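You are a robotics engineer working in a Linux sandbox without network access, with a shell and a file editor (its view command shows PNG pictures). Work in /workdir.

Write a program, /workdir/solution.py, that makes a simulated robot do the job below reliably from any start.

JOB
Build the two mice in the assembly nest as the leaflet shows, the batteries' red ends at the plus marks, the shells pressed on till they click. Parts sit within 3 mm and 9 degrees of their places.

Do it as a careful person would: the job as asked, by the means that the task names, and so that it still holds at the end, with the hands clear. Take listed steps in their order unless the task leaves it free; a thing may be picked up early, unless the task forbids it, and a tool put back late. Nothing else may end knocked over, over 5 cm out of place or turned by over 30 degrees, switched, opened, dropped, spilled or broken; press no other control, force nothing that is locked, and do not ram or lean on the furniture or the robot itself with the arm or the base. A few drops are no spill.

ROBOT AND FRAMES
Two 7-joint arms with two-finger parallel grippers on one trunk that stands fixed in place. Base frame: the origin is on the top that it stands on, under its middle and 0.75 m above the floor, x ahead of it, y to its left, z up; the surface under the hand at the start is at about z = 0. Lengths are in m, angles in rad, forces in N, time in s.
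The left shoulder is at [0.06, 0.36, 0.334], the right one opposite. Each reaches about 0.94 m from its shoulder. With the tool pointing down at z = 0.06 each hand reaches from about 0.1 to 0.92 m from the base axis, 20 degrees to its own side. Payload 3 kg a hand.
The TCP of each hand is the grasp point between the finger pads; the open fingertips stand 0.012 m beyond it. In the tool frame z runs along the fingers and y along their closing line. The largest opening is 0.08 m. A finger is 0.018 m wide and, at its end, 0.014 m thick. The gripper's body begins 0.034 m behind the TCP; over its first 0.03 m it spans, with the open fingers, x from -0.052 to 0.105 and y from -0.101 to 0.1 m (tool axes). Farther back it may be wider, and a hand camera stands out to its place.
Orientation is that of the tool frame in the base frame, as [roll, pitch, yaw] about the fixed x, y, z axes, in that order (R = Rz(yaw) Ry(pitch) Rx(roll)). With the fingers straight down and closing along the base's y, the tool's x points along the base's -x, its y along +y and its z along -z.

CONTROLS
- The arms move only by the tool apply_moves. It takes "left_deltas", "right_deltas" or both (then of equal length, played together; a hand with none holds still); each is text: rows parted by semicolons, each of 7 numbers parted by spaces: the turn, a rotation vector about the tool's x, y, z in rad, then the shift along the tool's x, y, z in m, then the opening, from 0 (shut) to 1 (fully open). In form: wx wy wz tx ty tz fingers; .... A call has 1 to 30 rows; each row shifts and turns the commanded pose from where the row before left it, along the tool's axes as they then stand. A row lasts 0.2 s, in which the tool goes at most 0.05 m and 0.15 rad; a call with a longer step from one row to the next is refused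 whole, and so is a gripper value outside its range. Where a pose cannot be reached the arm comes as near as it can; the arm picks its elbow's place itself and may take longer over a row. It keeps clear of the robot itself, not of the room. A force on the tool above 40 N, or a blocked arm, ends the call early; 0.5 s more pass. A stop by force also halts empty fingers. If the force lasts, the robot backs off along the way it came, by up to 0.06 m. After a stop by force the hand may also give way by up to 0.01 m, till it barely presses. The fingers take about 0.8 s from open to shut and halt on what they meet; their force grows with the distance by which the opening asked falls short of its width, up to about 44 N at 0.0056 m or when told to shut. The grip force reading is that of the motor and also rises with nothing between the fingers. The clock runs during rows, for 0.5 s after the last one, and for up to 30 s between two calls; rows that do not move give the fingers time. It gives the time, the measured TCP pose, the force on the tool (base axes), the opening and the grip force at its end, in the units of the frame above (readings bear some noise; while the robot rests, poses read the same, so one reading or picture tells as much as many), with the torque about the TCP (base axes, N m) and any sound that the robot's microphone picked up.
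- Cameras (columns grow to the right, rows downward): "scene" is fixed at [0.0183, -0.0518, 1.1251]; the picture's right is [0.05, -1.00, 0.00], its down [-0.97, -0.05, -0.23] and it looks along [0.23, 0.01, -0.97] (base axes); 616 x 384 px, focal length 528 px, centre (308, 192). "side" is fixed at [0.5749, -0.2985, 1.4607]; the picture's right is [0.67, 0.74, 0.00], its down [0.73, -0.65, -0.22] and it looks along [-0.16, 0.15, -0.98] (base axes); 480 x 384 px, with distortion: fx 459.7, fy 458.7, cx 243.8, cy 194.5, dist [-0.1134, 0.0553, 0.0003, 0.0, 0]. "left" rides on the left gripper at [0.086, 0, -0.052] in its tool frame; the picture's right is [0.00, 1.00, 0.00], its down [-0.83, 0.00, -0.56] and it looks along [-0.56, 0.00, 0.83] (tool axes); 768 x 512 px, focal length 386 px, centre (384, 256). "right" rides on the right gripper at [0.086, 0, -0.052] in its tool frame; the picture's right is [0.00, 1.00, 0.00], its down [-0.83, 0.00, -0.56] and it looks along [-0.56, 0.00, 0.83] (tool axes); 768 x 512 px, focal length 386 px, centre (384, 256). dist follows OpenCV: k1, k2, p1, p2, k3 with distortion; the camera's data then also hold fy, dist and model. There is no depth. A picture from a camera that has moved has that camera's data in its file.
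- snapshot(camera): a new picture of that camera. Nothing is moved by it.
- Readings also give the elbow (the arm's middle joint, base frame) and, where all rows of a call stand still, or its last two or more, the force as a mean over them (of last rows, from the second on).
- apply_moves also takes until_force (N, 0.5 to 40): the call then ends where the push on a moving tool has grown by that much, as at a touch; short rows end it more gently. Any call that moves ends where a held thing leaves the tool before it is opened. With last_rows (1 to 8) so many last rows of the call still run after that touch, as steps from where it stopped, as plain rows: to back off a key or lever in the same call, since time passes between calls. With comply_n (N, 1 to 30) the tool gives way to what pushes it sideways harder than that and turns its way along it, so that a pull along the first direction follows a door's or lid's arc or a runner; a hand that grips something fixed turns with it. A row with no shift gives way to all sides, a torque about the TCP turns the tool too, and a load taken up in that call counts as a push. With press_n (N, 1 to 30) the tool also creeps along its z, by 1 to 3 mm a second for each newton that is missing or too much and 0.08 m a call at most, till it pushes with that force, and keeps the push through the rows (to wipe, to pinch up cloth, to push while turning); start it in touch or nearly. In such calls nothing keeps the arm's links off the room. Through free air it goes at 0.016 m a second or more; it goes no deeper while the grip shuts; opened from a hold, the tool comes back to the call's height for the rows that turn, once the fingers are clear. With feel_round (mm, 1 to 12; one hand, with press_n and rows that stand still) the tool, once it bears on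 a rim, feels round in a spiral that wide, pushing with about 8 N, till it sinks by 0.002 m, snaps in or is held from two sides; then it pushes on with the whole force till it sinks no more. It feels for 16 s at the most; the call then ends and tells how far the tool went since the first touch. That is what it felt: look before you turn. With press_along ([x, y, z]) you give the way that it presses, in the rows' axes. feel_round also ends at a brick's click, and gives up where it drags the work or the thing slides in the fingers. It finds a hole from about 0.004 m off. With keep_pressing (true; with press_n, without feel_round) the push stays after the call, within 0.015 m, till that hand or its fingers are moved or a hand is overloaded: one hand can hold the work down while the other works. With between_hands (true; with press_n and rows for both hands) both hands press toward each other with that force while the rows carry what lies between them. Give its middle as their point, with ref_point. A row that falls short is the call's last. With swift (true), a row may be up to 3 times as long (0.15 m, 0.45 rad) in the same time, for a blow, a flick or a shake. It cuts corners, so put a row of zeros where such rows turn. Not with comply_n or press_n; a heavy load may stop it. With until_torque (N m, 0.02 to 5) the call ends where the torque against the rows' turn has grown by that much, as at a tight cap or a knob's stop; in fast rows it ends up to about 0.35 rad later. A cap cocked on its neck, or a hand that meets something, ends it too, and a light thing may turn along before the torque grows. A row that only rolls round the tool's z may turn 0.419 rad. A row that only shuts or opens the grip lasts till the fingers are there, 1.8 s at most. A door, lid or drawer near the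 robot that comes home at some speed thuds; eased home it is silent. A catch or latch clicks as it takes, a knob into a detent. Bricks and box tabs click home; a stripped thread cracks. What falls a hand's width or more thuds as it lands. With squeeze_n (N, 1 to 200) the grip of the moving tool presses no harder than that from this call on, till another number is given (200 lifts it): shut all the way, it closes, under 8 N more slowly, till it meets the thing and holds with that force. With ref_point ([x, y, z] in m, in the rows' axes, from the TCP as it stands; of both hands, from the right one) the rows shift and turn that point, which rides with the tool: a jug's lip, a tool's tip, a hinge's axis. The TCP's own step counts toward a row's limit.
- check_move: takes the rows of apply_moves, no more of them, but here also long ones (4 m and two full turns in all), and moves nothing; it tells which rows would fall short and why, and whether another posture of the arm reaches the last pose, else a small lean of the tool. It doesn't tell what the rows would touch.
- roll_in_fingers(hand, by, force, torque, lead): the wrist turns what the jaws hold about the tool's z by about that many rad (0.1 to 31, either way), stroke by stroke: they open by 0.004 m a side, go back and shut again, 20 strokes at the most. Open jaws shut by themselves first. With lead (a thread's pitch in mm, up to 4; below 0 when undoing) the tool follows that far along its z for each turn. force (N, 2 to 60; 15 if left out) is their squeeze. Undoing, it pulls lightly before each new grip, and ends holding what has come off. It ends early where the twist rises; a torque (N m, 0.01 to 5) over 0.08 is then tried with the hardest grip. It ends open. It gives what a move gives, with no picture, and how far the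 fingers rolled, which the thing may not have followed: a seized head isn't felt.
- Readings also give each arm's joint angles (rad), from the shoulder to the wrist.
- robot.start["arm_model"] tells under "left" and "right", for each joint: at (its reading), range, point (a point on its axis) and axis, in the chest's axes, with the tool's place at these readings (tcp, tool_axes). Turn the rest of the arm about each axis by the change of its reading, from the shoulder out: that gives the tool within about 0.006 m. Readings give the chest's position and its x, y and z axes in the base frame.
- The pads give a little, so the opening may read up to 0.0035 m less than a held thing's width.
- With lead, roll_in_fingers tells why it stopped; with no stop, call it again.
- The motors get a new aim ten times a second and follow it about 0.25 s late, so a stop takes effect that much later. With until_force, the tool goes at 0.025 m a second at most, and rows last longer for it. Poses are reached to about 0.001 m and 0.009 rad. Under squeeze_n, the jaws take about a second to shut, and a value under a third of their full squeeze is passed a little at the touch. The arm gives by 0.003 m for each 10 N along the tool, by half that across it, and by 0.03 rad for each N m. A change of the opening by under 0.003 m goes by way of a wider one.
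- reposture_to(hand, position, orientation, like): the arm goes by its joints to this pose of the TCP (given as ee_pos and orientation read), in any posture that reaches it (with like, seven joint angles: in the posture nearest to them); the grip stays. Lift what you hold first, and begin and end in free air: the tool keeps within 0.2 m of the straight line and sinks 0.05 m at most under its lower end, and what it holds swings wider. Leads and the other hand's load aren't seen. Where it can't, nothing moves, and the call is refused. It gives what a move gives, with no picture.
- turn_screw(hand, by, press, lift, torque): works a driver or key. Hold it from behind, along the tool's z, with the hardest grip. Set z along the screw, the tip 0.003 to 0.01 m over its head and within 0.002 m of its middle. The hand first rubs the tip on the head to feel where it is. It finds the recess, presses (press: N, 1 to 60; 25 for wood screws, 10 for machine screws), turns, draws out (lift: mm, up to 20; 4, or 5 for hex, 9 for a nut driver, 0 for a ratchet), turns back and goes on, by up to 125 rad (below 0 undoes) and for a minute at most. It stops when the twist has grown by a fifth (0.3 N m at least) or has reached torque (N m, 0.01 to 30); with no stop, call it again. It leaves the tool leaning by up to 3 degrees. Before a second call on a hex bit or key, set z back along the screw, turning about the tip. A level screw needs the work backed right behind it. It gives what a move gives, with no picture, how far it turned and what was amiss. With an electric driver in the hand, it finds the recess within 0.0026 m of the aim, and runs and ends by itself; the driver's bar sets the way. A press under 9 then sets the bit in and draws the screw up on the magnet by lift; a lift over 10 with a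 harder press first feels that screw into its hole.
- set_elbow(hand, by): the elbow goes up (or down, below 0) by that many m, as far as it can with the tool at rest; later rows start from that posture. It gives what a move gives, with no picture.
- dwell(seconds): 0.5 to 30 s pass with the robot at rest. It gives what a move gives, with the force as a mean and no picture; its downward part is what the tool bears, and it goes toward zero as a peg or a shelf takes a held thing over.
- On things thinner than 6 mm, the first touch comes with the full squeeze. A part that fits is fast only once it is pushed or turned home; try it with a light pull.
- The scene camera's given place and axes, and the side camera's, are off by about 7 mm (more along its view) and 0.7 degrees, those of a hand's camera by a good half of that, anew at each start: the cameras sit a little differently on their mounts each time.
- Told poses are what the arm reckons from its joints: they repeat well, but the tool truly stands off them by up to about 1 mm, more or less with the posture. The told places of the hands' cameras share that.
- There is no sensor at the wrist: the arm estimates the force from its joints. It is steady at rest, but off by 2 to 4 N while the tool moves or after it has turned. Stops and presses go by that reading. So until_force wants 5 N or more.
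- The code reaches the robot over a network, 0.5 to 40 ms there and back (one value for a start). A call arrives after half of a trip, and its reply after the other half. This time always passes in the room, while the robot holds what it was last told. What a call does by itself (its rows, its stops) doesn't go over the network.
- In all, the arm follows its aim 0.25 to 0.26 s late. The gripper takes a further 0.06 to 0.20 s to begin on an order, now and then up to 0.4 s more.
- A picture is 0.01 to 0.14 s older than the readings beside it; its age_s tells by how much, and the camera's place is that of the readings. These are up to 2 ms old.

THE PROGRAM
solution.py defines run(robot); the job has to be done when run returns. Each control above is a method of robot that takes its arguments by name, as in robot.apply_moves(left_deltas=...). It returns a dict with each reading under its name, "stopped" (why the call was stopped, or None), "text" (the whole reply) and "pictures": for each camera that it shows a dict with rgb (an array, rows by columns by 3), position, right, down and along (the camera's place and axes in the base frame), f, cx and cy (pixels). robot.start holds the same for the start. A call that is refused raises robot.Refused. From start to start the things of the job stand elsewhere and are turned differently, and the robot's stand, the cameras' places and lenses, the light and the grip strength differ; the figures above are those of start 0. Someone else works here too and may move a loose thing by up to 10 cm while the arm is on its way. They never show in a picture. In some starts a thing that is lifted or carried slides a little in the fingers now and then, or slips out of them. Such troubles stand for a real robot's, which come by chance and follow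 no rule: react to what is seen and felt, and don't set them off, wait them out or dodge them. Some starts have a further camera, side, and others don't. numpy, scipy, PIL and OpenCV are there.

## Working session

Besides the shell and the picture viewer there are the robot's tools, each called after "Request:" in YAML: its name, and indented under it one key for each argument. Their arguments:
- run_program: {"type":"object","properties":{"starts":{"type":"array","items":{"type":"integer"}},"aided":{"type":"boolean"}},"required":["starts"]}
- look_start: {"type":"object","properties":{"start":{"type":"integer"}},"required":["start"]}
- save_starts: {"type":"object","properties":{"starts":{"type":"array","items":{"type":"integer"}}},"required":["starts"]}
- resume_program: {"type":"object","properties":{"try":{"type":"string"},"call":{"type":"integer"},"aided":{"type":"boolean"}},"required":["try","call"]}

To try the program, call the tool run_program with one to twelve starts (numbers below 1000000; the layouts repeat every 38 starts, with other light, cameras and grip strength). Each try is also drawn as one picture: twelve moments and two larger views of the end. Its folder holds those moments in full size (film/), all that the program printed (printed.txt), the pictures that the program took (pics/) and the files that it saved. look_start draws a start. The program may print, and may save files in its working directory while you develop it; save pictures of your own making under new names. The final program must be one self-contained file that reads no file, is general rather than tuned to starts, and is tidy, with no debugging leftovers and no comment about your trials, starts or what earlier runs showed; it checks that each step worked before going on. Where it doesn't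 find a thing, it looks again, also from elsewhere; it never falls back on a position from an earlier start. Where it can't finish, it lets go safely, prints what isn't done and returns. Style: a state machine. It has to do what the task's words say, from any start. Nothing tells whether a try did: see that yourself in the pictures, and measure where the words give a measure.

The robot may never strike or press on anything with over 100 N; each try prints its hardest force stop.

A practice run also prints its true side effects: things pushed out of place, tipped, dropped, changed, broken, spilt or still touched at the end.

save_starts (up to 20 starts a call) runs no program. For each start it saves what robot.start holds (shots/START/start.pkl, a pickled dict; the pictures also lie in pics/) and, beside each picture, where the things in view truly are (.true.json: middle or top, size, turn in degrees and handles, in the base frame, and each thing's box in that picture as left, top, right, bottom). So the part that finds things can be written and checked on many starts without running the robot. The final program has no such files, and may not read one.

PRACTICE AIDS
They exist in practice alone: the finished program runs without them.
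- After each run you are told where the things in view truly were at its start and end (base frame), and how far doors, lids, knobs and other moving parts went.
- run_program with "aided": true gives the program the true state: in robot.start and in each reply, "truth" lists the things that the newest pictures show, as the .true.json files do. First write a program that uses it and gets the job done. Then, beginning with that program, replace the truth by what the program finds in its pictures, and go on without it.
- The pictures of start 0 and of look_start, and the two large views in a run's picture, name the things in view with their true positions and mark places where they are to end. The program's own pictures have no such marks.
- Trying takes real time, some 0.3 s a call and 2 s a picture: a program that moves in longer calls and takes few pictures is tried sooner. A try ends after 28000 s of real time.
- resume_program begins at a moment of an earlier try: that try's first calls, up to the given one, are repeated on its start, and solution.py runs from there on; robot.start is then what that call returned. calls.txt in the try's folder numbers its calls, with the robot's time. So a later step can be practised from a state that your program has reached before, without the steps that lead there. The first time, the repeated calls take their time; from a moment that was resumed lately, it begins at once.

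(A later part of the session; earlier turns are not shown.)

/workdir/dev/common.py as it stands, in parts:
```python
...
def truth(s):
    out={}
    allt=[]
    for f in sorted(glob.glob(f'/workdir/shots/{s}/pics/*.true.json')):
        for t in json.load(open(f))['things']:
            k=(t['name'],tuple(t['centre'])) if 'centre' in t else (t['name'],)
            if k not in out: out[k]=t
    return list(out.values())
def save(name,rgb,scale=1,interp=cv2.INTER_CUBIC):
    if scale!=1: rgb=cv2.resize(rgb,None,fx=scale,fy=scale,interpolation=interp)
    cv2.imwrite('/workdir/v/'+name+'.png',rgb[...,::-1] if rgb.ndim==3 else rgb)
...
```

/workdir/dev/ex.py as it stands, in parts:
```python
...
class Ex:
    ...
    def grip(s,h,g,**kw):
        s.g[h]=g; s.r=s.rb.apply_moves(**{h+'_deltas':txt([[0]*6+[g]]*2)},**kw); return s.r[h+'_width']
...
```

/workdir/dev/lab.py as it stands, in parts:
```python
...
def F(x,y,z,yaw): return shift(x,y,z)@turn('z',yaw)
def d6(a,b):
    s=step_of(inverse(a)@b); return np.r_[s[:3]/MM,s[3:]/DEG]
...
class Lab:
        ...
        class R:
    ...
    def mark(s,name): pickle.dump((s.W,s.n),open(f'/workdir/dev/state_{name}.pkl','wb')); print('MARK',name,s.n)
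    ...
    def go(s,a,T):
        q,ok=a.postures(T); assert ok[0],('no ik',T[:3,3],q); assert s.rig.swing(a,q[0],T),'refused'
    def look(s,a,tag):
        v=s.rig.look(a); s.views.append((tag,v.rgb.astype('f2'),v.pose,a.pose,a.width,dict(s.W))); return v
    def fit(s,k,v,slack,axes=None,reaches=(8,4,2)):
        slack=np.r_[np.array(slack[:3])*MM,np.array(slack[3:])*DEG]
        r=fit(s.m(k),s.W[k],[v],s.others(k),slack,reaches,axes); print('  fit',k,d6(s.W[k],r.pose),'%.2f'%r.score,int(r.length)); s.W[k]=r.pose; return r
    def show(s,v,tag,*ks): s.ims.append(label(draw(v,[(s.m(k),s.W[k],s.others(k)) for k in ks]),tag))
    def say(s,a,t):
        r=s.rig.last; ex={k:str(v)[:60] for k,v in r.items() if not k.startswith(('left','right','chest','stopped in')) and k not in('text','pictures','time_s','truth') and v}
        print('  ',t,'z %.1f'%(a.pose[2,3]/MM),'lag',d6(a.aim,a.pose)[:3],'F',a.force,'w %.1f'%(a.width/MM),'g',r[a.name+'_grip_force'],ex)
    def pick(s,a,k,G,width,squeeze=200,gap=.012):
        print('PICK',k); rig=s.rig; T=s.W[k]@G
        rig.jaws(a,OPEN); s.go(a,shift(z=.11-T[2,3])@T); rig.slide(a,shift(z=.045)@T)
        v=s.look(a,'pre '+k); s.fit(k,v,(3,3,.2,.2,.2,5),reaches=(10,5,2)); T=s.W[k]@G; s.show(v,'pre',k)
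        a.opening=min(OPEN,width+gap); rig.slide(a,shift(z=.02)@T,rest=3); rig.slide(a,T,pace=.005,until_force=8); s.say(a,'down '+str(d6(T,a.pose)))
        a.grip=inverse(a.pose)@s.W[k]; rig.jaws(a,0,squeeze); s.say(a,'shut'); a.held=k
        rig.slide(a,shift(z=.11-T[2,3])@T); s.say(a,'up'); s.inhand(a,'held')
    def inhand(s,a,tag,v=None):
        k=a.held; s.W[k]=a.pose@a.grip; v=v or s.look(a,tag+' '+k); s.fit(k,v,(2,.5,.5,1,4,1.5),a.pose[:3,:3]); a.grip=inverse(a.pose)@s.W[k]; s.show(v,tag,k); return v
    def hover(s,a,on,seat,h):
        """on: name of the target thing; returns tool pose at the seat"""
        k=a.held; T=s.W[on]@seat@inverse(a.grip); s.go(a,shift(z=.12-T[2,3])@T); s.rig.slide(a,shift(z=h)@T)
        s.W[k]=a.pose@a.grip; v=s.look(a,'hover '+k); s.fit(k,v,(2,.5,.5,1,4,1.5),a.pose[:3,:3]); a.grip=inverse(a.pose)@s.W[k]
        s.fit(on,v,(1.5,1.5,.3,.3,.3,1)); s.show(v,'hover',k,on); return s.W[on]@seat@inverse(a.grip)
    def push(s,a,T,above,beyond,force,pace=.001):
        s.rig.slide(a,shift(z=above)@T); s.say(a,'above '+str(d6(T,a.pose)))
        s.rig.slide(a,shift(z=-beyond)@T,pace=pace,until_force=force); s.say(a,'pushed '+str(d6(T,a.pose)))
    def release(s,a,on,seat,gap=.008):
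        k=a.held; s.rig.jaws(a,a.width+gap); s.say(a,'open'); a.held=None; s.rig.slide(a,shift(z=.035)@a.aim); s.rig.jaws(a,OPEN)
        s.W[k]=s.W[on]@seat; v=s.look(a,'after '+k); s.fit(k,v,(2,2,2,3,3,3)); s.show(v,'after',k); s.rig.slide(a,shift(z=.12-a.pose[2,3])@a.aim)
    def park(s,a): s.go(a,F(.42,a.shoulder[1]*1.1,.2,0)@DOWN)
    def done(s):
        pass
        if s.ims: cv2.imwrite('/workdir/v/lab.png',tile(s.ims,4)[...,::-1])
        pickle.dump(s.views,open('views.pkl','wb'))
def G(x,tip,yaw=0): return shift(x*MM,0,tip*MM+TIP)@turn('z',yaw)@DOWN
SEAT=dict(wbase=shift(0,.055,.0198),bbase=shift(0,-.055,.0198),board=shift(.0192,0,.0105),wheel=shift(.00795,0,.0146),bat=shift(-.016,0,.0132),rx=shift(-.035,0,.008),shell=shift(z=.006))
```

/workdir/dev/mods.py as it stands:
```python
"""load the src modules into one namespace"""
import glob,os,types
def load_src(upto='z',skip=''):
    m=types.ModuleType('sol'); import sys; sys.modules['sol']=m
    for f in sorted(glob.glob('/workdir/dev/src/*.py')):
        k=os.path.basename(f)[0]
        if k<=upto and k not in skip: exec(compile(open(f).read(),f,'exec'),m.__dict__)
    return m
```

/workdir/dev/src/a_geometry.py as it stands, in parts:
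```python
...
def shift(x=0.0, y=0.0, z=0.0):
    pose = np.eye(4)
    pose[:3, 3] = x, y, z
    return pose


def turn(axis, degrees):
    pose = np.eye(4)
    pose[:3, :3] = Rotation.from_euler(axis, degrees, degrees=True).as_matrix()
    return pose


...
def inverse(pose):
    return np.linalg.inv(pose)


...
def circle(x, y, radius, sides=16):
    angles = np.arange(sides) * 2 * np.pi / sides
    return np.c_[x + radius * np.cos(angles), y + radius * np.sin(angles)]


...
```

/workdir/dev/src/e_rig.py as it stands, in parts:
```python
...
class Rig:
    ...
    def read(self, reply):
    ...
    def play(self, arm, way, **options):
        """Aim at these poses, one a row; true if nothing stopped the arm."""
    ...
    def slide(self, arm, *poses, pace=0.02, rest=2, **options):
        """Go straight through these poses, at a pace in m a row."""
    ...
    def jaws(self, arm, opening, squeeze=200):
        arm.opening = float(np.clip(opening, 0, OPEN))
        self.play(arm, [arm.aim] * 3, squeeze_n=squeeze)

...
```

View /workdir/v/lab.png

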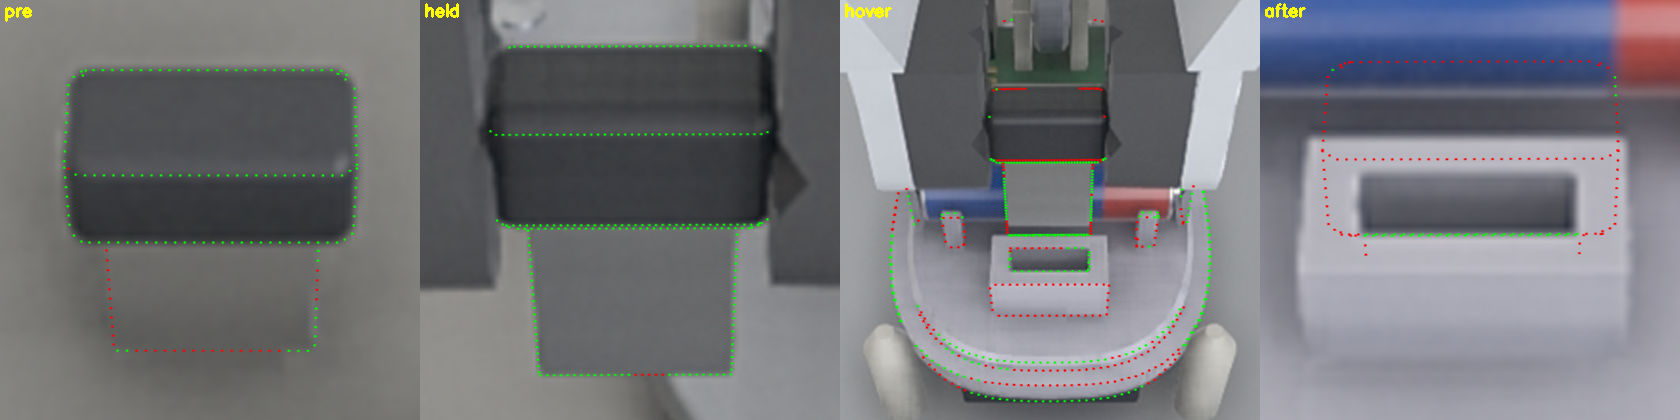

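```bash
cd /workdir; python - <<'E'
s=open('dev/lab.py').read()
s=s.replace("F(.42,a.shoulder[1]*1.1,.2,0)@DOWN","F(.33,a.shoulder[1]*1.6,.36,np.sign(a.shoulder[1])*40)@DOWN")
s=s.replace("s.fit(k,v,(2,.5,.5,1,4,1.5),a.pose[:3,:3]); a.grip=inverse(a.pose)@s.W[k]\n        s.fit(on","s.fit(k,v,(.5,.3,.3,.5,1,.5),a.pose[:3,:3],(2,2))\n        s.fit(on")
s=s.replace("v=v or s.look(a,tag+' '+k); s.fit(k,v,(2,.5,.5,1,4,1.5),a.pose[:3,:3])","v=v or s.look(a,tag+' '+k); s.fit(k,v,(1,.5,.3,1,2,1.5),a.pose[:3,:3],(3,2))")
open('dev/lab.py','w').write(s)
E
cat > solution.py <<'E'
import sys; sys.path.insert(0,'/workdir/dev')
from lab import *
def run(robot):
    x=Lab(robot,'d'); L,R=x.L,x.R; rig=x.rig
    try:
        x.park(L)
        x.pick(R,'rx1',G(0,9.5,0),.0156,200)
        T=x.hover(R,'wbase',SEAT['rx'],.013)
        for dx,dy in [(0,0),(.5,0),(-.5,0),(0,.5),(0,-.5),(1,0),(-1,0),(0,1),(0,-1),(0,0)]:
            U=T@shift(dx*MM,dy*MM); rig.slide(R,shift(z=.009)@U,pace=.002); e=d6(T,R.pose)[:3]
            ok=rig.slide(R,shift(z=.003)@U,pace=.001,until_force=5); print((dx,dy),e,ok,d6(T,R.pose)[:3],R.force); rig.slide(R,shift(z=.009)@U,pace=.002,rest=0)
        v=x.inhand(R,'again'); x.fit('wbase',v,(1.5,1.5,.3,.3,.3,1)); T=x.W['wbase']@SEAT['rx']@inverse(R.grip)
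        U=T@shift(1.2*MM,.8*MM); rig.slide(R,shift(z=.0075)@U,pace=.002)
        t=rig.last['time_s']; rig.play(R,[R.aim]*3,press_n=8,feel_round=3); x.say(R,'feel '+str(d6(T,R.pose))); print(rig.last['time_s']-t,{k:v for k,v in rig.last.items() if not k.startswith(('left','right','chest','text'))})
        x.inhand(R,'in')
        x.release(R,'wbase',SEAT['rx']); x.mark('e')
        x.pick(R,'wshell',G(11.5,1.5,180),.0574)
        T=x.hover(R,'wbase',SEAT['shell'],.035); x.push(R,T,.01,.004,6);x.push(R,T,.0,.01,20); x.release(R,'wbase',SEAT['shell']); x.mark('f')
        x.pick(R,'wcover',G(-9.5,1.5),.0574)
        T=x.hover(R,'wbase',SEAT['shell'],.035); x.push(R,T,.01,.004,6);x.push(R,T,.0,.01,20); x.release(R,'wbase',SEAT['shell']); x.mark('g')
    finally: x.done()
E
```

```text
(no output)
```

Request:
resume_program:
  try: "008_start0"
  call: 97

```text
start 0: the program crashed; ended at 264 s after 74 calls; force stops 0; side effects: none; picture: runs/011_start0/film.png
truly, at the start (base frame, m): white mouse base middle [0.372, 0.159, 0.008], turned -90.0 degrees; circuit board middle [0.494, 0.323, 0.009], turned 12.0 degrees; scroll wheel middle [0.185, 0.135, 0.026], turned -83.0 degrees; red-tipped battery middle [0.59, 0.208, 0.005], turned 135.0 degrees; small receiver middle [0.257, 0.092, 0.009], turned 69.0 degrees; blue mouse base middle [0.151, -0.046, 0.008], turned 172.0 degrees; circuit board middle [0.352, -0.063, 0.017], turned 95.0 degrees; scroll wheel middle [0.202, -0.278, 0.026], turned -93.0 degrees; red-tipped battery middle [0.457, -0.506, 0.005], turned -18.0 degrees; small receiver middle [0.235, -0.154, 0.009], turned -171.0 degrees; white button shell middle [0.334, 0.269, 0.015], turned 136.0 degrees; white battery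 cover middle [0.372, 0.398, 0.015], turned -150.0 degrees; blue button shell middle [0.365, -0.253, 0.015], turned -14.0 degrees; blue battery cover middle [0.214, -0.473, 0.015], turned 1.0 degrees; leaflet middle [0.613, -0.057, 0.133], turned -92.0 degrees; guide bridge middle [0.465, 0.54, 0.006], turned -87.0 degrees
truly, at the end (base frame, m): white mouse base middle [0.363, -0.004, 0.028], turned -88.0 degrees; circuit board middle [0.382, -0.003, 0.039], turned -88.0 degrees; scroll wheel middle [0.39, -0.003, 0.045], turned -88.0 degrees; red-tipped battery middle [0.59, 0.208, 0.005], turned 135.0 degrees; small receiver middle [0.328, -0.006, 0.037], turned 92.0 degrees; blue mouse base middle [0.151, -0.046, 0.008], turned 172.0 degrees; circuit board middle [0.421, -0.37, 0.009], turned -90.0 degrees; scroll wheel middle [0.202, -0.278, 0.026], turned -93.0 degrees; red-tipped battery middle [0.347, -0.004, 0.033], turned -88.0 degrees; small receiver middle [0.235, -0.154, 0.009], turned -171.0 degrees; white button shell middle [0.39, -0.003, 0.042], turned -89.0 degrees; white battery cover middle [0.372, 0.398, 0.015], turned -150.0 degrees; blue button shell middle [0.365, -0.253, 0.015], turned -14.0 degrees; blue battery cover middle [0.214, -0.473, 0.015], turned 1.0 degrees; leaflet middle [0.615, -0.059, 0.133], turned -91.0 degrees; parts holder middle [0.185, 0.135, 0.014], turned -83.0 degrees
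irst touch': [0.0038, -0.0036, 0.0002], 'stopped in row 3 (right hand)': 'it sank and bears again, or is held from two sides; the commanded pose is now the measured one', 'pictures': {}}
  fit rx1 [ 0.02  0.03 -0.07  0.01  0.11 -0.03] 0.71 115
   open z 49.0 lag [-0.1 -0.   0.1] F [0.6 1.9 0.8] w 23.0 g 0.1 {}
  fit rx1 [-0.92  0.12 -0.74 -0.4  -0.2   0.4 ] 0.18 89
MARK e 149
PICK wshell
  fit wshell [-0.11  0.18  0.05 -0.    0.02 -0.03] 0.91 195
   down [-0.08 -0.07  0.05 -0.09 -0.16 -0.12] z 13.3 lag [-0.08 -0.07  0.05] F [ 0.4 -1.4  1.4] w 69.6 g 0.0 {}
   shut z 13.2 lag [-0.01 -0.14  0.15] F [ 0.4 -1.3  1.5] w 55.6 g 43.9 {}
   up z 109.7 lag [0.2  0.08 0.3 ] F [0.7 0.  0. ] w 55.6 g 43.6 {}
  fit wshell [ 0.52  0.17  0.06 -0.17 -0.11 -0.28] 0.60 247
  fit wshell [-0.63  0.43 -0.05  0.22  0.16 -0.19] 0.25 315
  fit wbase [-0.12  0.98 -0.01  0.02  0.    0.22] 0.13 290
   above [-0.13 -0.07 -9.83 -0.12 -0.   -0.12] z 48.9 lag [-0.13 -0.04  0.17] F [ 2.   0.  -0.7] w 55.6 g 43.9 {}
   pushed [ 0.88 -0.64 -2.83 -0.12 -0.   -0.12] z 41.9 lag [ 0.88 -0.63 -0.02] F [-0.9  0.   1.6] w 55.6 g 43.2 {'stopped': 'stopped in row 13 (right hand): the force on the tool change'}
   above [ 0.79 -0.94 -2.43 -0.06  0.17 -0.06] z 41.5 lag [ 0.79 -0.94 -2.43] F [-0.1 -1.3  6.7] w 55.6 g 43.0 {}
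   pushed [ 1.48 -0.42 -1.93  0.06 -0.23 -0.06] z 41.0 lag [ 1.48 -0.42 -1.93] F [ 1.3 -1.7  2.7] w 55.6 g 43.7 {'stopped': 'stopped in row 12 (right hand): the force on the tool change', 'heard': 'snap'}
   open z 40.1 lag [ 1.08 -0.33 -1.03] F [ 0.   0.7 -1.2] w 63.6 g 0.0 {}
  fit wshell [ 0.39  0.4   0.62 -0.04  0.26  0.35] 0.73 96
MARK f 170
PICK wcover
Traceback (most recent call last):
  File "solution.py", line 19, in run
    x.pick(R,'wcover',G(-9.5,1.5),.0574)
    ~~~~~~^^^^^^^^^^^^^^^^^^^^^^^^^^^^^^
  File "/workdir/dev/lab.py", line 57, in pick
    rig.jaws(a,OPEN); s.go(a,shift(z=.11-T[2,3])@T); rig.slide(a,shift(z=.045)@T)
                      ~~~~^^^^^^^^^^^^^^^^^^^^^^^^^
  File "/workdir/dev/lab.py", line 45, in go
    q,ok=a.postures(T); assert ok[0],('no ik',T[:3,3],q); assert s.rig.swing(a,q[0],T),'refused'
                               ~~^^^
AssertionError: ('no ik', array([0.38, 0.38, 0.11]), array([[1.16, 1.34, 0.  , 0.47, 0.  , 1.33, 2.21]]))
```

```bash
cd /workdir; grep -v '^ *$' runs/011*/printed.txt | cut -c1-330 | head -42
```

```text
PICK rx1
  fit rx1 [-0.01  0.06  0.    0.   -0.01 -0.27] 0.84 102
   down [-0.33 -0.04  0.1  -0.09  0.01 -0.21] z 21.2 lag [-0.33 -0.04  0.1 ] F [ 0.5 -1.   0.7] w 28.0 g 0.0 {}
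   shut z 21.1 lag [-0.33 -0.04  0.2 ] F [ 0.3 -1.   0.8] w 15.0 g 44.2 {}
   up z 109.8 lag [ 0.31 -0.07  0.2 ] F [ 0.  -0.5 -0.6] w 15.0 g 44.4 {}
  fit rx1 [ 0.57 -0.02  0.02 -0.07 -1.53 -0.06] 0.93 140
  fit rx1 [ 0.07 -0.04  0.   -0.01 -0.24  0.01] 0.59 131
  fit wbase [ 0.1  -0.13 -0.12 -0.01 -0.11 -0.04] 0.35 507
(0, 0) [ 0.14  0.37 -9.55] True [ 0.07  0.14 -2.65] [-0.5  1.6  0.3]
(0.5, 0) [ 0.52  0.16 -8.54] True [ 0.28 -0.06 -2.84] [ 0.6 -0.2  0.9]
(-0.5, 0) [-0.48 -0.04 -8.66] True [-0.52 -0.26 -2.76] [ 0.  -0.2  0.5]
(0, 0.5) [-0.49  0.06 -8.16] True [-0.04  0.64 -2.25] [0.8 0.4 0. ]
(0, -0.5) [ 0.09 -0.24 -7.55] True [ 0.06 -0.46 -1.95] [0.5 0.7 1.5]
(1, 0) [ 1.38  0.56 -7.21] True [ 0.34  0.04 -1.34] [ 0.4  1.3 -1.2]
(-1, 0) [-1.12 -0.25 -7.18] True [-1.16 -0.17 -1.18] [0.2 0.2 0.2]
(0, 1) [ 0.37  0.86 -6.94] True [-0.17  0.63 -1.15] [-0.2 -0.1  0.5]
(0, -1) [-0.02 -0.95 -6.65] True [-0.27 -0.67 -0.56] [-0.6 -0.2  1.5]
(0, 0) [ 0.16  0.25 -6.14] True [ 0.01  0.33 -0.15] [-0.2 -0.2  1.3]
  fit rx1 [ 0.25 -0.08  0.01 -0.13 -0.85  0.06] 0.62 115
  fit wbase [-0.34  0.19 -0.11 -0.01 -0.12  0.22] 0.25 422
   feel [-3.69 -3.4  -0.4  -0.79 -0.41  0.13] z 49.1 lag [ 0. -0.  0.] F [0.  1.9 1.4] w 15.0 g 44.0 {'stopped': 'stopped in row 3 (right hand): it sank and bears again, or i', 'the right tool went since the first touch': '[0.0038, -0.0036, 0.0002]'}
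6.5 {'stopped': 'stopped in row 3 (right hand): it sank and bears again, or is held from two sides; the commanded pose is now the measured one', 'time_s': 223.7, 'the right tool went since the first touch': [0.0038, -0.0036, 0.0002], 'stopped in row 3 (right hand)': 'it sank and bears again, or is held from two sides; the comman
  fit rx1 [ 0.02  0.03 -0.07  0.01  0.11 -0.03] 0.71 115
   open z 49.0 lag [-0.1 -0.   0.1] F [0.6 1.9 0.8] w 23.0 g 0.1 {}
  fit rx1 [-0.92  0.12 -0.74 -0.4  -0.2   0.4 ] 0.18 89
MARK e 149
PICK wshell
  fit wshell [-0.11  0.18  0.05 -0.    0.02 -0.03] 0.91 195
   down [-0.08 -0.07  0.05 -0.09 -0.16 -0.12] z 13.3 lag [-0.08 -0.07  0.05] F [ 0.4 -1.4  1.4] w 69.6 g 0.0 {}
   shut z 13.2 lag [-0.01 -0.14  0.15] F [ 0.4 -1.3  1.5] w 55.6 g 43.9 {}
   up z 109.7 lag [0.2  0.08 0.3 ] F [0.7 0.  0. ] w 55.6 g 43.6 {}
  fit wshell [ 0.52  0.17  0.06 -0.17 -0.11 -0.28] 0.60 247
  fit wshell [-0.63  0.43 -0.05  0.22  0.16 -0.19] 0.25 315
  fit wbase [-0.12  0.98 -0.01  0.02  0.    0.22] 0.13 290
   above [-0.13 -0.07 -9.83 -0.12 -0.   -0.12] z 48.9 lag [-0.13 -0.04  0.17] F [ 2.   0.  -0.7] w 55.6 g 43.9 {}
   pushed [ 0.88 -0.64 -2.83 -0.12 -0.   -0.12] z 41.9 lag [ 0.88 -0.63 -0.02] F [-0.9  0.   1.6] w 55.6 g 43.2 {'stopped': 'stopped in row 13 (right hand): the force on the tool change'}
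   above [ 0.79 -0.94 -2.43 -0.06  0.17 -0.06] z 41.5 lag [ 0.79 -0.94 -2.43] F [-0.1 -1.3  6.7] w 55.6 g 43.0 {}
   pushed [ 1.48 -0.42 -1.93  0.06 -0.23 -0.06] z 41.0 lag [ 1.48 -0.42 -1.93] F [ 1.3 -1.7  2.7] w 55.6 g 43.7 {'stopped': 'stopped in row 12 (right hand): the force on the tool change', 'heard': 'snap'}
   open z 40.1 lag [ 1.08 -0.33 -1.03] F [ 0.   0.7 -1.2] w 63.6 g 0.0 {}
  fit wshell [ 0.39  0.4   0.62 -0.04  0.26  0.35] 0.73 96
MARK f 170
PICK wcover
```

View /workdir/v/lab.png

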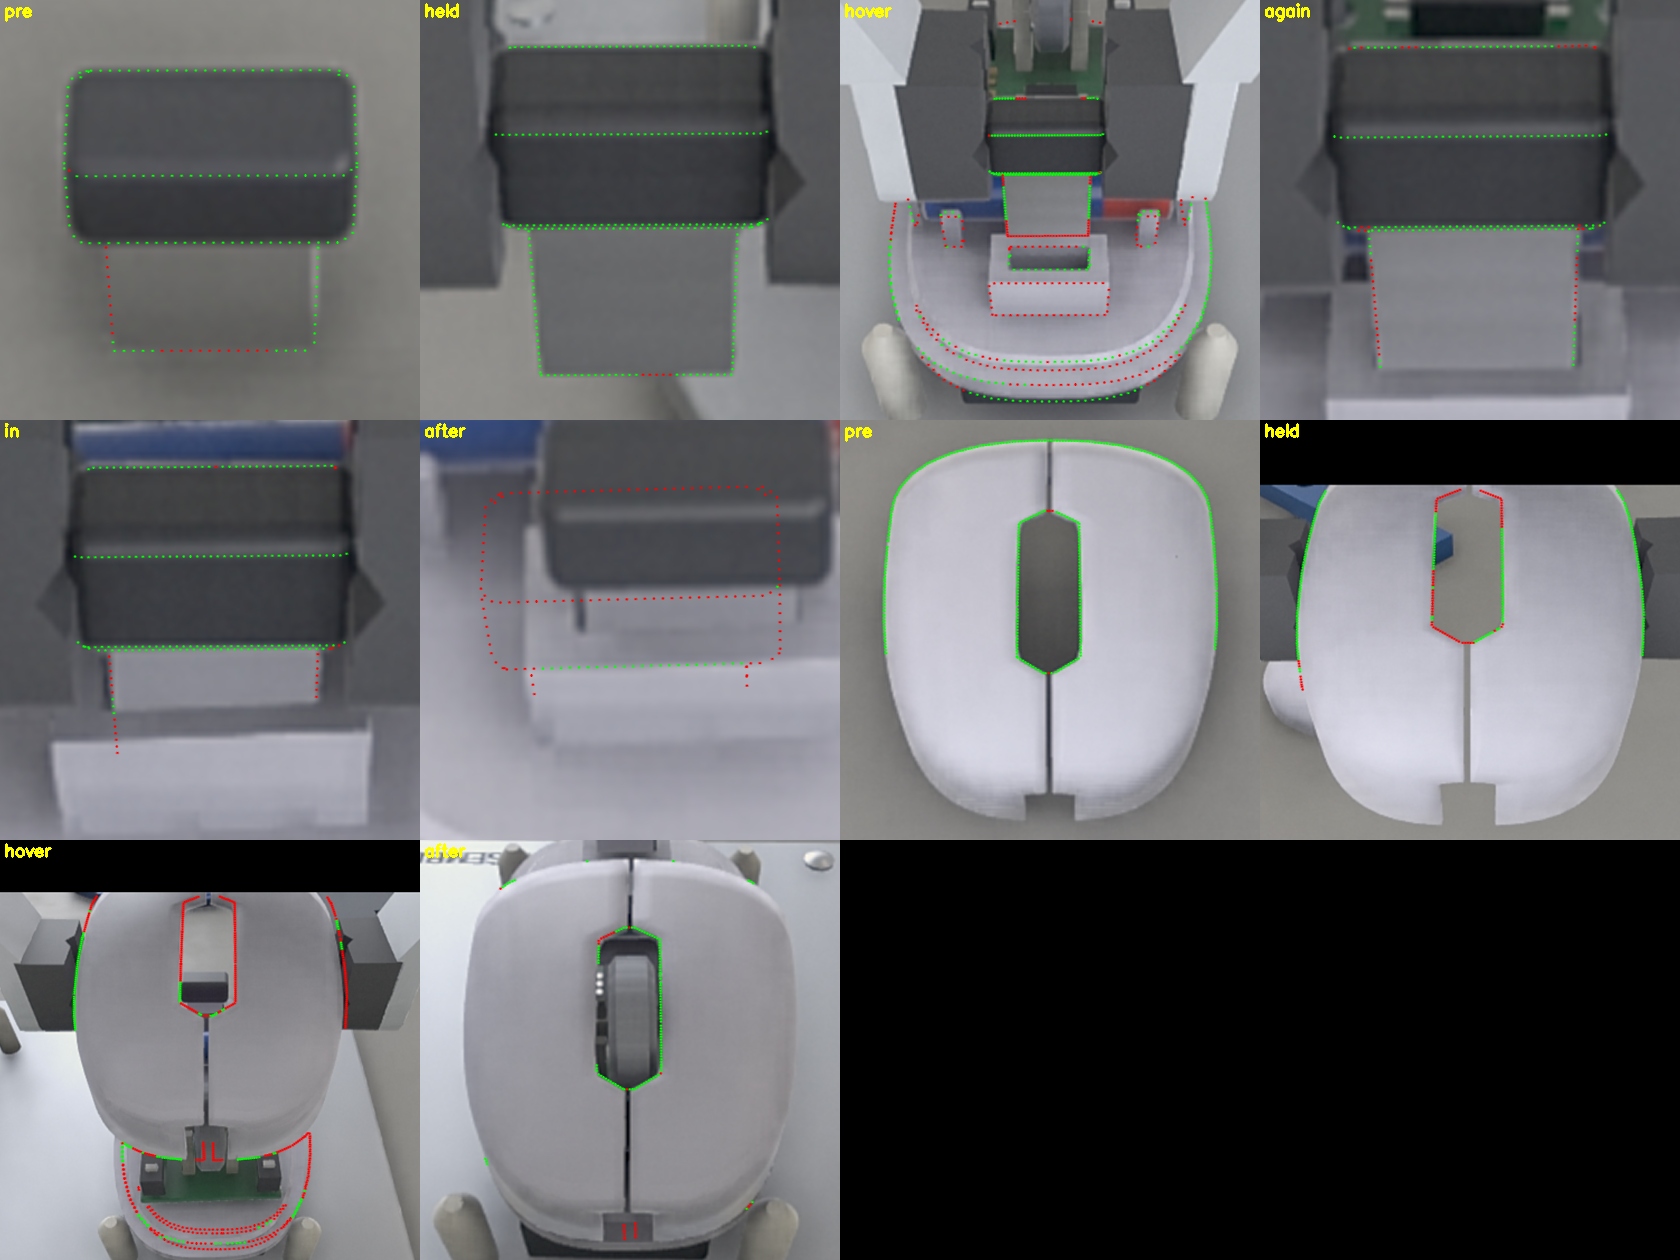

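```bash
cd /workdir
cat > solution.py <<'E'
import sys; sys.path.insert(0,'/workdir/dev')
from lab import *
def run(robot):
    x=Lab(robot,'f'); L,R=x.L,x.R; rig=x.rig
    def press(a,T,tag,force,depth=.012):
        rig.slide(a,shift(z=.004)@T); rig.slide(a,shift(z=-depth)@T,pace=.001,until_force=force); x.say(a,tag+str(d6(T,a.pose)[:3]))
    try:
        x.W['wbase']=F(.3632,-.004,.0198,1.7)
        x.go(R,F(.33,-.5,.36,-40)@DOWN)
        x.pick(L,'wcover',G(-9.5,1.5,180),.0574)
        T=x.hover(L,'wbase',SEAT['shell'],.035); x.push(L,T,.01,.004,5)
        for k in range(12):
            rig.slide(L,shift(z=-.0008)@L.aim); x.say(L,'step'+str(d6(T,L.pose)[:3]))
            if L.force[2]>24: break
        rig.slide(L,L.pose); x.say(L,'unload'+str(d6(T,L.pose)[:3]))
        for k in range(3): rig.slide(L,shift(z=.001)@L.aim); x.say(L,'pull'+str(d6(T,L.pose)[:3]))
        rig.slide(L,T); x.release(L,'wbase',SEAT['shell'])
        rig.jaws(L,0)
        for xx in (-12,12):
            U=x.W['wbase']@G(xx,36.4,180); rig.slide(L,shift(z=.02)@U); press(L,U,'top5 ',5); press(L,U,'top20 ',20); rig.slide(L,shift(z=.02)@U)
        rig.jaws(L,OPEN)
        for yaw in (90,): x.go(L,x.W['wbase']@G(0,80,yaw)@turn('y',-25)); v=x.look(L,'end'); x.show(v,'end','wbase','wshell','wcover')
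    finally: x.done()
E
```

```text
(no output)
```

Request:
resume_program:
  try: "011_start0"
  call: 170

```text
start 0: the program crashed; ended at 267 s after 2 calls; force stops 0; side effects: none; picture: runs/012_start0/film.png
truly, at the start (base frame, m): white mouse base middle [0.372, 0.159, 0.008], turned -90.0 degrees; circuit board middle [0.494, 0.323, 0.009], turned 12.0 degrees; scroll wheel middle [0.185, 0.135, 0.026], turned -83.0 degrees; red-tipped battery middle [0.59, 0.208, 0.005], turned 135.0 degrees; small receiver middle [0.257, 0.092, 0.009], turned 69.0 degrees; blue mouse base middle [0.151, -0.046, 0.008], turned 172.0 degrees; circuit board middle [0.352, -0.063, 0.017], turned 95.0 degrees; scroll wheel middle [0.202, -0.278, 0.026], turned -93.0 degrees; red-tipped battery middle [0.457, -0.506, 0.005], turned -18.0 degrees; small receiver middle [0.235, -0.154, 0.009], turned -171.0 degrees; white button shell middle [0.334, 0.269, 0.015], turned 136.0 degrees; white battery cover middle [0.372, 0.398, 0.015], turned -150.0 degrees; blue button shell middle [0.365, -0.253, 0.015], turned -14.0 degrees; blue battery cover middle [0.214, -0.473, 0.015], turned 1.0 degrees; leaflet middle [0.613, -0.057, 0.133], turned -92.0 degrees; guide bridge middle [0.465, 0.54, 0.006], turned -87.0 degrees
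truly, at the end (base frame, m): white mouse base middle [0.363, -0.004, 0.028], turned -88.0 degrees; circuit board middle [0.382, -0.004, 0.039], turned -89.0 degrees; red-tipped battery middle [0.59, 0.208, 0.005], turned 135.0 degrees; small receiver middle [0.328, -0.005, 0.037], turned 94.0 degrees; blue mouse base middle [0.151, -0.046, 0.008], turned 172.0 degrees; circuit board middle [0.421, -0.37, 0.009], turned -90.0 degrees; scroll wheel middle [0.202, -0.278, 0.026], turned -93.0 degrees; red-tipped battery middle [0.348, -0.005, 0.033], turned -88.0 degrees; small receiver middle [0.235, -0.154, 0.009], turned -171.0 degrees; white button shell middle [0.39, -0.003, 0.042], turned -90.0 degrees; white battery cover middle [0.372, 0.398, 0.015], turned -150.0 degrees; blue button shell middle [0.365, -0.253, 0.015], turned -14.0 degrees; blue battery cover middle [0.214, -0.473, 0.015], turned 1.0 degrees; thumb nut middle [0.285, 0.56, 0.008], turned 90.0 degrees; ring weight middle [0.375, 0.6, 0.009], turned 90.0 degrees; ring weight middle [0.375, 0.53, 0.009], turned 90.0 degrees
PICK wcover
Traceback (most recent call last):
  File "solution.py", line 10, in run
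    x.pick(L,'wcover',G(-9.5,1.5,180),.0574)
    ~~~~~~^^^^^^^^^^^^^^^^^^^^^^^^^^^^^^^^^^
  File "/workdir/dev/lab.py", line 57, in pick
    rig.jaws(a,OPEN); s.go(a,shift(z=.11-T[2,3])@T); rig.slide(a,shift(z=.045)@T)
                      ~~~~^^^^^^^^^^^^^^^^^^^^^^^^^
  File "/workdir/dev/lab.py", line 45, in go
    q,ok=a.postures(T); assert ok[0],('no ik',T[:3,3],q); assert s.rig.swing(a,q[0],T),'refused'
                               ~~^^^
AssertionError: ('no ik', array([0.38, 0.38, 0.11]), array([[-0.07, -0.14,  0.  ,  2.97,  0.  ,  0.31,  2.02]]))
```

```bash
cd /workdir; grep -v '^ *$' runs/012*/printed.txt | cut -c1-170 | head -20
```

```text
PICK wcover
Traceback (most recent call last):
  File "solution.py", line 10, in run
    x.pick(L,'wcover',G(-9.5,1.5,180),.0574)
    ~~~~~~^^^^^^^^^^^^^^^^^^^^^^^^^^^^^^^^^^
  File "/workdir/dev/lab.py", line 57, in pick
    rig.jaws(a,OPEN); s.go(a,shift(z=.11-T[2,3])@T); rig.slide(a,shift(z=.045)@T)
                      ~~~~^^^^^^^^^^^^^^^^^^^^^^^^^
  File "/workdir/dev/lab.py", line 45, in go
    q,ok=a.postures(T); assert ok[0],('no ik',T[:3,3],q); assert s.rig.swing(a,q[0],T),'refused'
                               ~~^^^
AssertionError: ('no ik', array([0.38, 0.38, 0.11]), array([[-0.07, -0.14,  0.  ,  2.97,  0.  ,  0.31,  2.02]]))
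```

```bash
cd /workdir; sed -i 's/G(-9.5,1.5,180)/G(-9.5,1.5,0)/; s/G(xx,36.4,180)/G(xx,36.4,0)/' solution.py
```

```text
(no output)
```

Request:
resume_program:
  try: "011_start0"
  call: 170

```text
start 0: the program ran to its end; ended at 342 s after 53 calls; force stops 0; side effects: none; picture: runs/013_start0/film.png
truly, at the start (base frame, m): white mouse base middle [0.372, 0.159, 0.008], turned -90.0 degrees; circuit board middle [0.494, 0.323, 0.009], turned 12.0 degrees; scroll wheel middle [0.185, 0.135, 0.026], turned -83.0 degrees; red-tipped battery middle [0.59, 0.208, 0.005], turned 135.0 degrees; small receiver middle [0.257, 0.092, 0.009], turned 69.0 degrees; blue mouse base middle [0.151, -0.046, 0.008], turned 172.0 degrees; circuit board middle [0.352, -0.063, 0.017], turned 95.0 degrees; scroll wheel middle [0.202, -0.278, 0.026], turned -93.0 degrees; red-tipped battery middle [0.457, -0.506, 0.005], turned -18.0 degrees; small receiver middle [0.235, -0.154, 0.009], turned -171.0 degrees; white button shell middle [0.334, 0.269, 0.015], turned 136.0 degrees; white battery cover middle [0.372, 0.398, 0.015], turned -150.0 degrees; blue button shell middle [0.365, -0.253, 0.015], turned -14.0 degrees; blue battery cover middle [0.214, -0.473, 0.015], turned 1.0 degrees; leaflet middle [0.613, -0.057, 0.133], turned -92.0 degrees; guide bridge middle [0.465, 0.54, 0.006], turned -87.0 degrees
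truly, at the end (base frame, m): white mouse base middle [0.363, -0.004, 0.028], turned -89.0 degrees; circuit board middle [0.383, -0.004, 0.039], turned -89.0 degrees; scroll wheel middle [0.39, -0.003, 0.045], turned -90.0 degrees; red-tipped battery middle [0.59, 0.208, 0.005], turned 135.0 degrees; blue mouse base middle [0.151, -0.046, 0.008], turned 172.0 degrees; circuit board middle [0.421, -0.37, 0.009], turned -90.0 degrees; scroll wheel middle [0.202, -0.278, 0.026], turned -93.0 degrees; small receiver middle [0.235, -0.154, 0.009], turned -171.0 degrees; white button shell middle [0.391, -0.004, 0.042], turned -90.0 degrees; white battery cover middle [0.337, -0.005, 0.042], turned -89.0 degrees; blue button shell middle [0.365, -0.253, 0.015], turned -14.0 degrees; blue battery cover middle [0.214, -0.473, 0.015], turned 1.0 degrees; parts holder middle [0.185, 0.135, 0.014], turned -83.0 degrees; leaflet middle [0.615, -0.059, 0.133], turned -91.0 degrees; parts holder middle [0.201, -0.278, 0.014], turned -93.0 degrees
{}
   pushed [-0.35 -0.36 -1.62 -0.01 -0.06  0.07] z 40.4 lag [-0.36 -0.37 -0.02] F [ 1.3 -0.5  0.5] w 56.2 g 43.5 {'stopped': 'stopped in row 13 (left hand): the force on the tool changed'}
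   step[-0.35 -0.46 -1.52] z 40.3 lag [-0.35 -0.47 -0.72] F [ 0.3 -0.8  1.6] w 56.2 g 44.0 {}
   step[-0.54 -0.67 -1.42] z 40.2 lag [-0.54 -0.67 -1.42] F [0.5 0.3 4.5] w 56.2 g 44.2 {}
   step[-0.64 -0.67 -1.42] z 40.2 lag [-0.64 -0.67 -2.22] F [0.9 0.4 4.3] w 56.2 g 43.6 {}
   step[-0.35 -0.46 -1.32] z 40.1 lag [-0.35 -0.46 -2.92] F [1.3 0.8 6.4] w 56.2 g 43.6 {}
   step[-0.64 -0.87 -1.12] z 39.9 lag [-0.63 -0.86 -3.52] F [-0.4  3.1  8.4] w 56.2 g 44.0 {}
   step[-0.65 -0.67 -1.12] z 39.9 lag [-0.64 -0.66 -4.32] F [1.4 1.5 9.4] w 56.2 g 43.8 {}
   step[-0.54 -0.77 -0.72] z 39.5 lag [-0.53 -0.75 -4.72] F [ 1.4  1.8 11.4] w 56.2 g 43.6 {}
   step[-0.54 -0.77 -0.32] z 39.1 lag [-0.53 -0.75 -5.12] F [ 0.8  2.1 11.6] w 56.2 g 44.0 {}
   step[-0.75 -0.58 -0.02] z 38.8 lag [-0.73 -0.56 -5.62] F [ 0.9  2.5 13.9] w 56.0 g 43.4 {'heard': 'snap'}
   step[-0.95 -0.69 -0.02] z 38.8 lag [-0.93 -0.66 -6.42] F [-0.3  3.4 15.2] w 56.0 g 44.3 {}
   step[-1.15 -0.69 -0.02] z 38.8 lag [-1.13 -0.66 -7.22] F [-1.7  1.5 16.8] w 56.0 g 44.1 {}
   step[-1.34 -0.9   0.08] z 38.7 lag [-1.32 -0.86 -7.92] F [-2.2  2.3 20.2] w 56.0 g 43.6 {}
   unload[-1.65 -0.6  -0.52] z 39.3 lag [-0.31  0.29 -0.6 ] F [-1.   0.8  1.7] w 56.0 g 44.0 {}
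   pull[-1.65 -0.6  -0.92] z 39.7 lag [-0.31  0.29  0.  ] F [-0.9  0.8  1.6] w 56.0 g 43.9 {}
   pull[-1.64 -0.7  -1.72] z 40.5 lag [-0.3   0.19  0.2 ] F [-0.3 -0.2 -0.7] w 56.0 g 44.2 {}
   pull[-1.64 -0.59 -2.52] z 41.3 lag [-0.31  0.29  0.4 ] F [-0.4 -0.6 -0.7] w 56.0 g 44.5 {}
   open z 38.8 lag [ 0.15 -0.46 -0.02] F [ 0.5  0.  -0.6] w 64.0 g 0.2 {}
  fit wcover [ 0.14 -0.39  0.97 -0.04 -0.32 -0.6 ] 0.67 80
   top5 [ 0.43  0.05 -1.6 ] z 69.6 lag [0.43 0.05 0.  ] F [-0.2  1.2 -0.1] w 0.0 g 34.3 {'stopped': 'stopped in row 5 (left hand): the force on the tool changed '}
   top20 [-0.45 -0.57 -1.3 ] z 69.3 lag [-0.45 -0.58  0.  ] F [-0.8 -1.4  1.6] w 0.0 g 34.2 {'stopped': 'stopped in row 12 (left hand): the force on the tool changed'}
   top5 [ 0.24 -0.69 -1.11] z 69.1 lag [ 0.24 -0.69 -0.01] F [ 0.2 -0.9 -0.7] w 0.0 g 34.4 {'stopped': 'stopped in row 7 (left hand): the force on the tool changed '}
   top20 [-0.14 -1.2  -1.01] z 69.0 lag [-0.14 -1.2  -0.01] F [-2.2 -1.6  3.8] w 0.0 g 34.6 {'stopped': 'stopped in row 13 (left hand): the force on the tool changed'}
```

```bash
cd /workdir; grep -v '^ *$' runs/013*/printed.txt | cut -c1-170 | head -20
```

```text
PICK wcover
  fit wcover [-0.09  0.13 -0.04  0.    0.02  0.  ] 0.96 100
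   down [-0.08  0.41  0.16 -0.32 -0.02  0.01] z 13.1 lag [-0.08  0.41  0.16] F [ 1.6 -1.7  0.3] w 69.0 g 0.0 {}
   shut z 13.1 lag [-0.13  0.5   0.16] F [ 1.6 -1.3  0.3] w 56.2 g 44.5 {}
   up z 109.8 lag [ 0.19 -0.24  0.2 ] F [ 1.8 -0.3 -1.9] w 56.2 g 44.0 {}
  fit wcover [ 0.    0.44  0.18  0.06 -0.17  0.21] 0.90 194
  fit wcover [-0.    0.02 -0.03  0.04  0.05 -0.03] 0.46 271
  fit wbase [-0.59 -0.05 -0.    0.    0.02  0.06] 0.44 299
   above [ -0.63  -0.13 -10.32  -0.01  -0.18   0.07] z 49.1 lag [-0.66 -0.18 -0.32] F [-0.8 -0.5  0.4] w 56.2 g 43.9 {}
   pushed [-0.35 -0.36 -1.62 -0.01 -0.06  0.07] z 40.4 lag [-0.36 -0.37 -0.02] F [ 1.3 -0.5  0.5] w 56.2 g 43.5 {'stopped': 'stopped in row 13 (left hand): the force on t
   step[-0.35 -0.46 -1.52] z 40.3 lag [-0.35 -0.47 -0.72] F [ 0.3 -0.8  1.6] w 56.2 g 44.0 {}
   step[-0.54 -0.67 -1.42] z 40.2 lag [-0.54 -0.67 -1.42] F [0.5 0.3 4.5] w 56.2 g 44.2 {}
   step[-0.64 -0.67 -1.42] z 40.2 lag [-0.64 -0.67 -2.22] F [0.9 0.4 4.3] w 56.2 g 43.6 {}
   step[-0.35 -0.46 -1.32] z 40.1 lag [-0.35 -0.46 -2.92] F [1.3 0.8 6.4] w 56.2 g 43.6 {}
   step[-0.64 -0.87 -1.12] z 39.9 lag [-0.63 -0.86 -3.52] F [-0.4  3.1  8.4] w 56.2 g 44.0 {}
   step[-0.65 -0.67 -1.12] z 39.9 lag [-0.64 -0.66 -4.32] F [1.4 1.5 9.4] w 56.2 g 43.8 {}
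   step[-0.54 -0.77 -0.72] z 39.5 lag [-0.53 -0.75 -4.72] F [ 1.4  1.8 11.4] w 56.2 g 43.6 {}
   step[-0.54 -0.77 -0.32] z 39.1 lag [-0.53 -0.75 -5.12] F [ 0.8  2.1 11.6] w 56.2 g 44.0 {}
   step[-0.75 -0.58 -0.02] z 38.8 lag [-0.73 -0.56 -5.62] F [ 0.9  2.5 13.9] w 56.0 g 43.4 {'heard': 'snap'}
   step[-0.95 -0.69 -0.02] z 38.8 lag [-0.93 -0.66 -6.42] F [-0.3  3.4 15.2] w 56.0 g 44.3 {}
```

```bash
cd /workdir
cat > /tmp/a.py <<'E'
import sys; sys.path.insert(0,'/workdir/dev')
from common import *
im=np.full((720,1500,3),255,np.uint8); f=lambda x,y:(int(700-y*750),int(640-x*750))
for y in np.arange(-1,1.01,.1): cv2.line(im,f(-.1,y),f(.85,y),(230,230,230)); cv2.putText(im,'%.1f'%y,f(-.09,y),0,.4,(0,0,0))
for x in np.arange(0,.81,.1): cv2.line(im,f(x,-1),f(x,1),(230,230,230)); cv2.putText(im,'%.1f'%x,f(x,.92),0,.4,(0,0,0))
for y in(.36,-.36):
    cv2.circle(im,f(.06,y),int(.085*750),(0,0,0)); cv2.circle(im,f(.06,y),int(.31*750),(200,200,200)); cv2.circle(im,f(.06,y),int(.84*750),(200,200,200))
cv2.circle(im,f(0,0),37,(0,0,0))
col={'base':(0,0,255),'board':(0,160,0),'wheel':(128,128,128),'battery':(255,0,0),'receiver':(0,0,0),'shell':(200,0,200),'cover':(0,180,200),'leaflet':(255,150,0)}
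names={}
for s in range(38):
    for t in truth(s):
        k=t['name'].split()[-1]; names[t['name']]=names.get(t['name'],0)+1
        if k in col: cv2.circle(im,f(*t['centre'][:2]),3,col[k],-1); cv2.putText(im,str(s),f(*t['centre'][:2]),0,.33,col[k])
        else: cv2.drawMarker(im,f(*t['centre'][:2]),(150,100,50),1,5)
print(names); save('a',im)
E
python /tmp/a.py
```

```text
{'white mouse base': 38, 'circuit board': 76, 'scroll wheel': 69, 'red-tipped battery': 76, 'small receiver': 64, 'blue mouse base': 38, 'white button shell': 38, 'white battery cover': 38, 'blue button shell': 38, 'blue battery cover': 38, 'leaflet': 38, 'guide bridge': 3, 'parts holder': 37}
```

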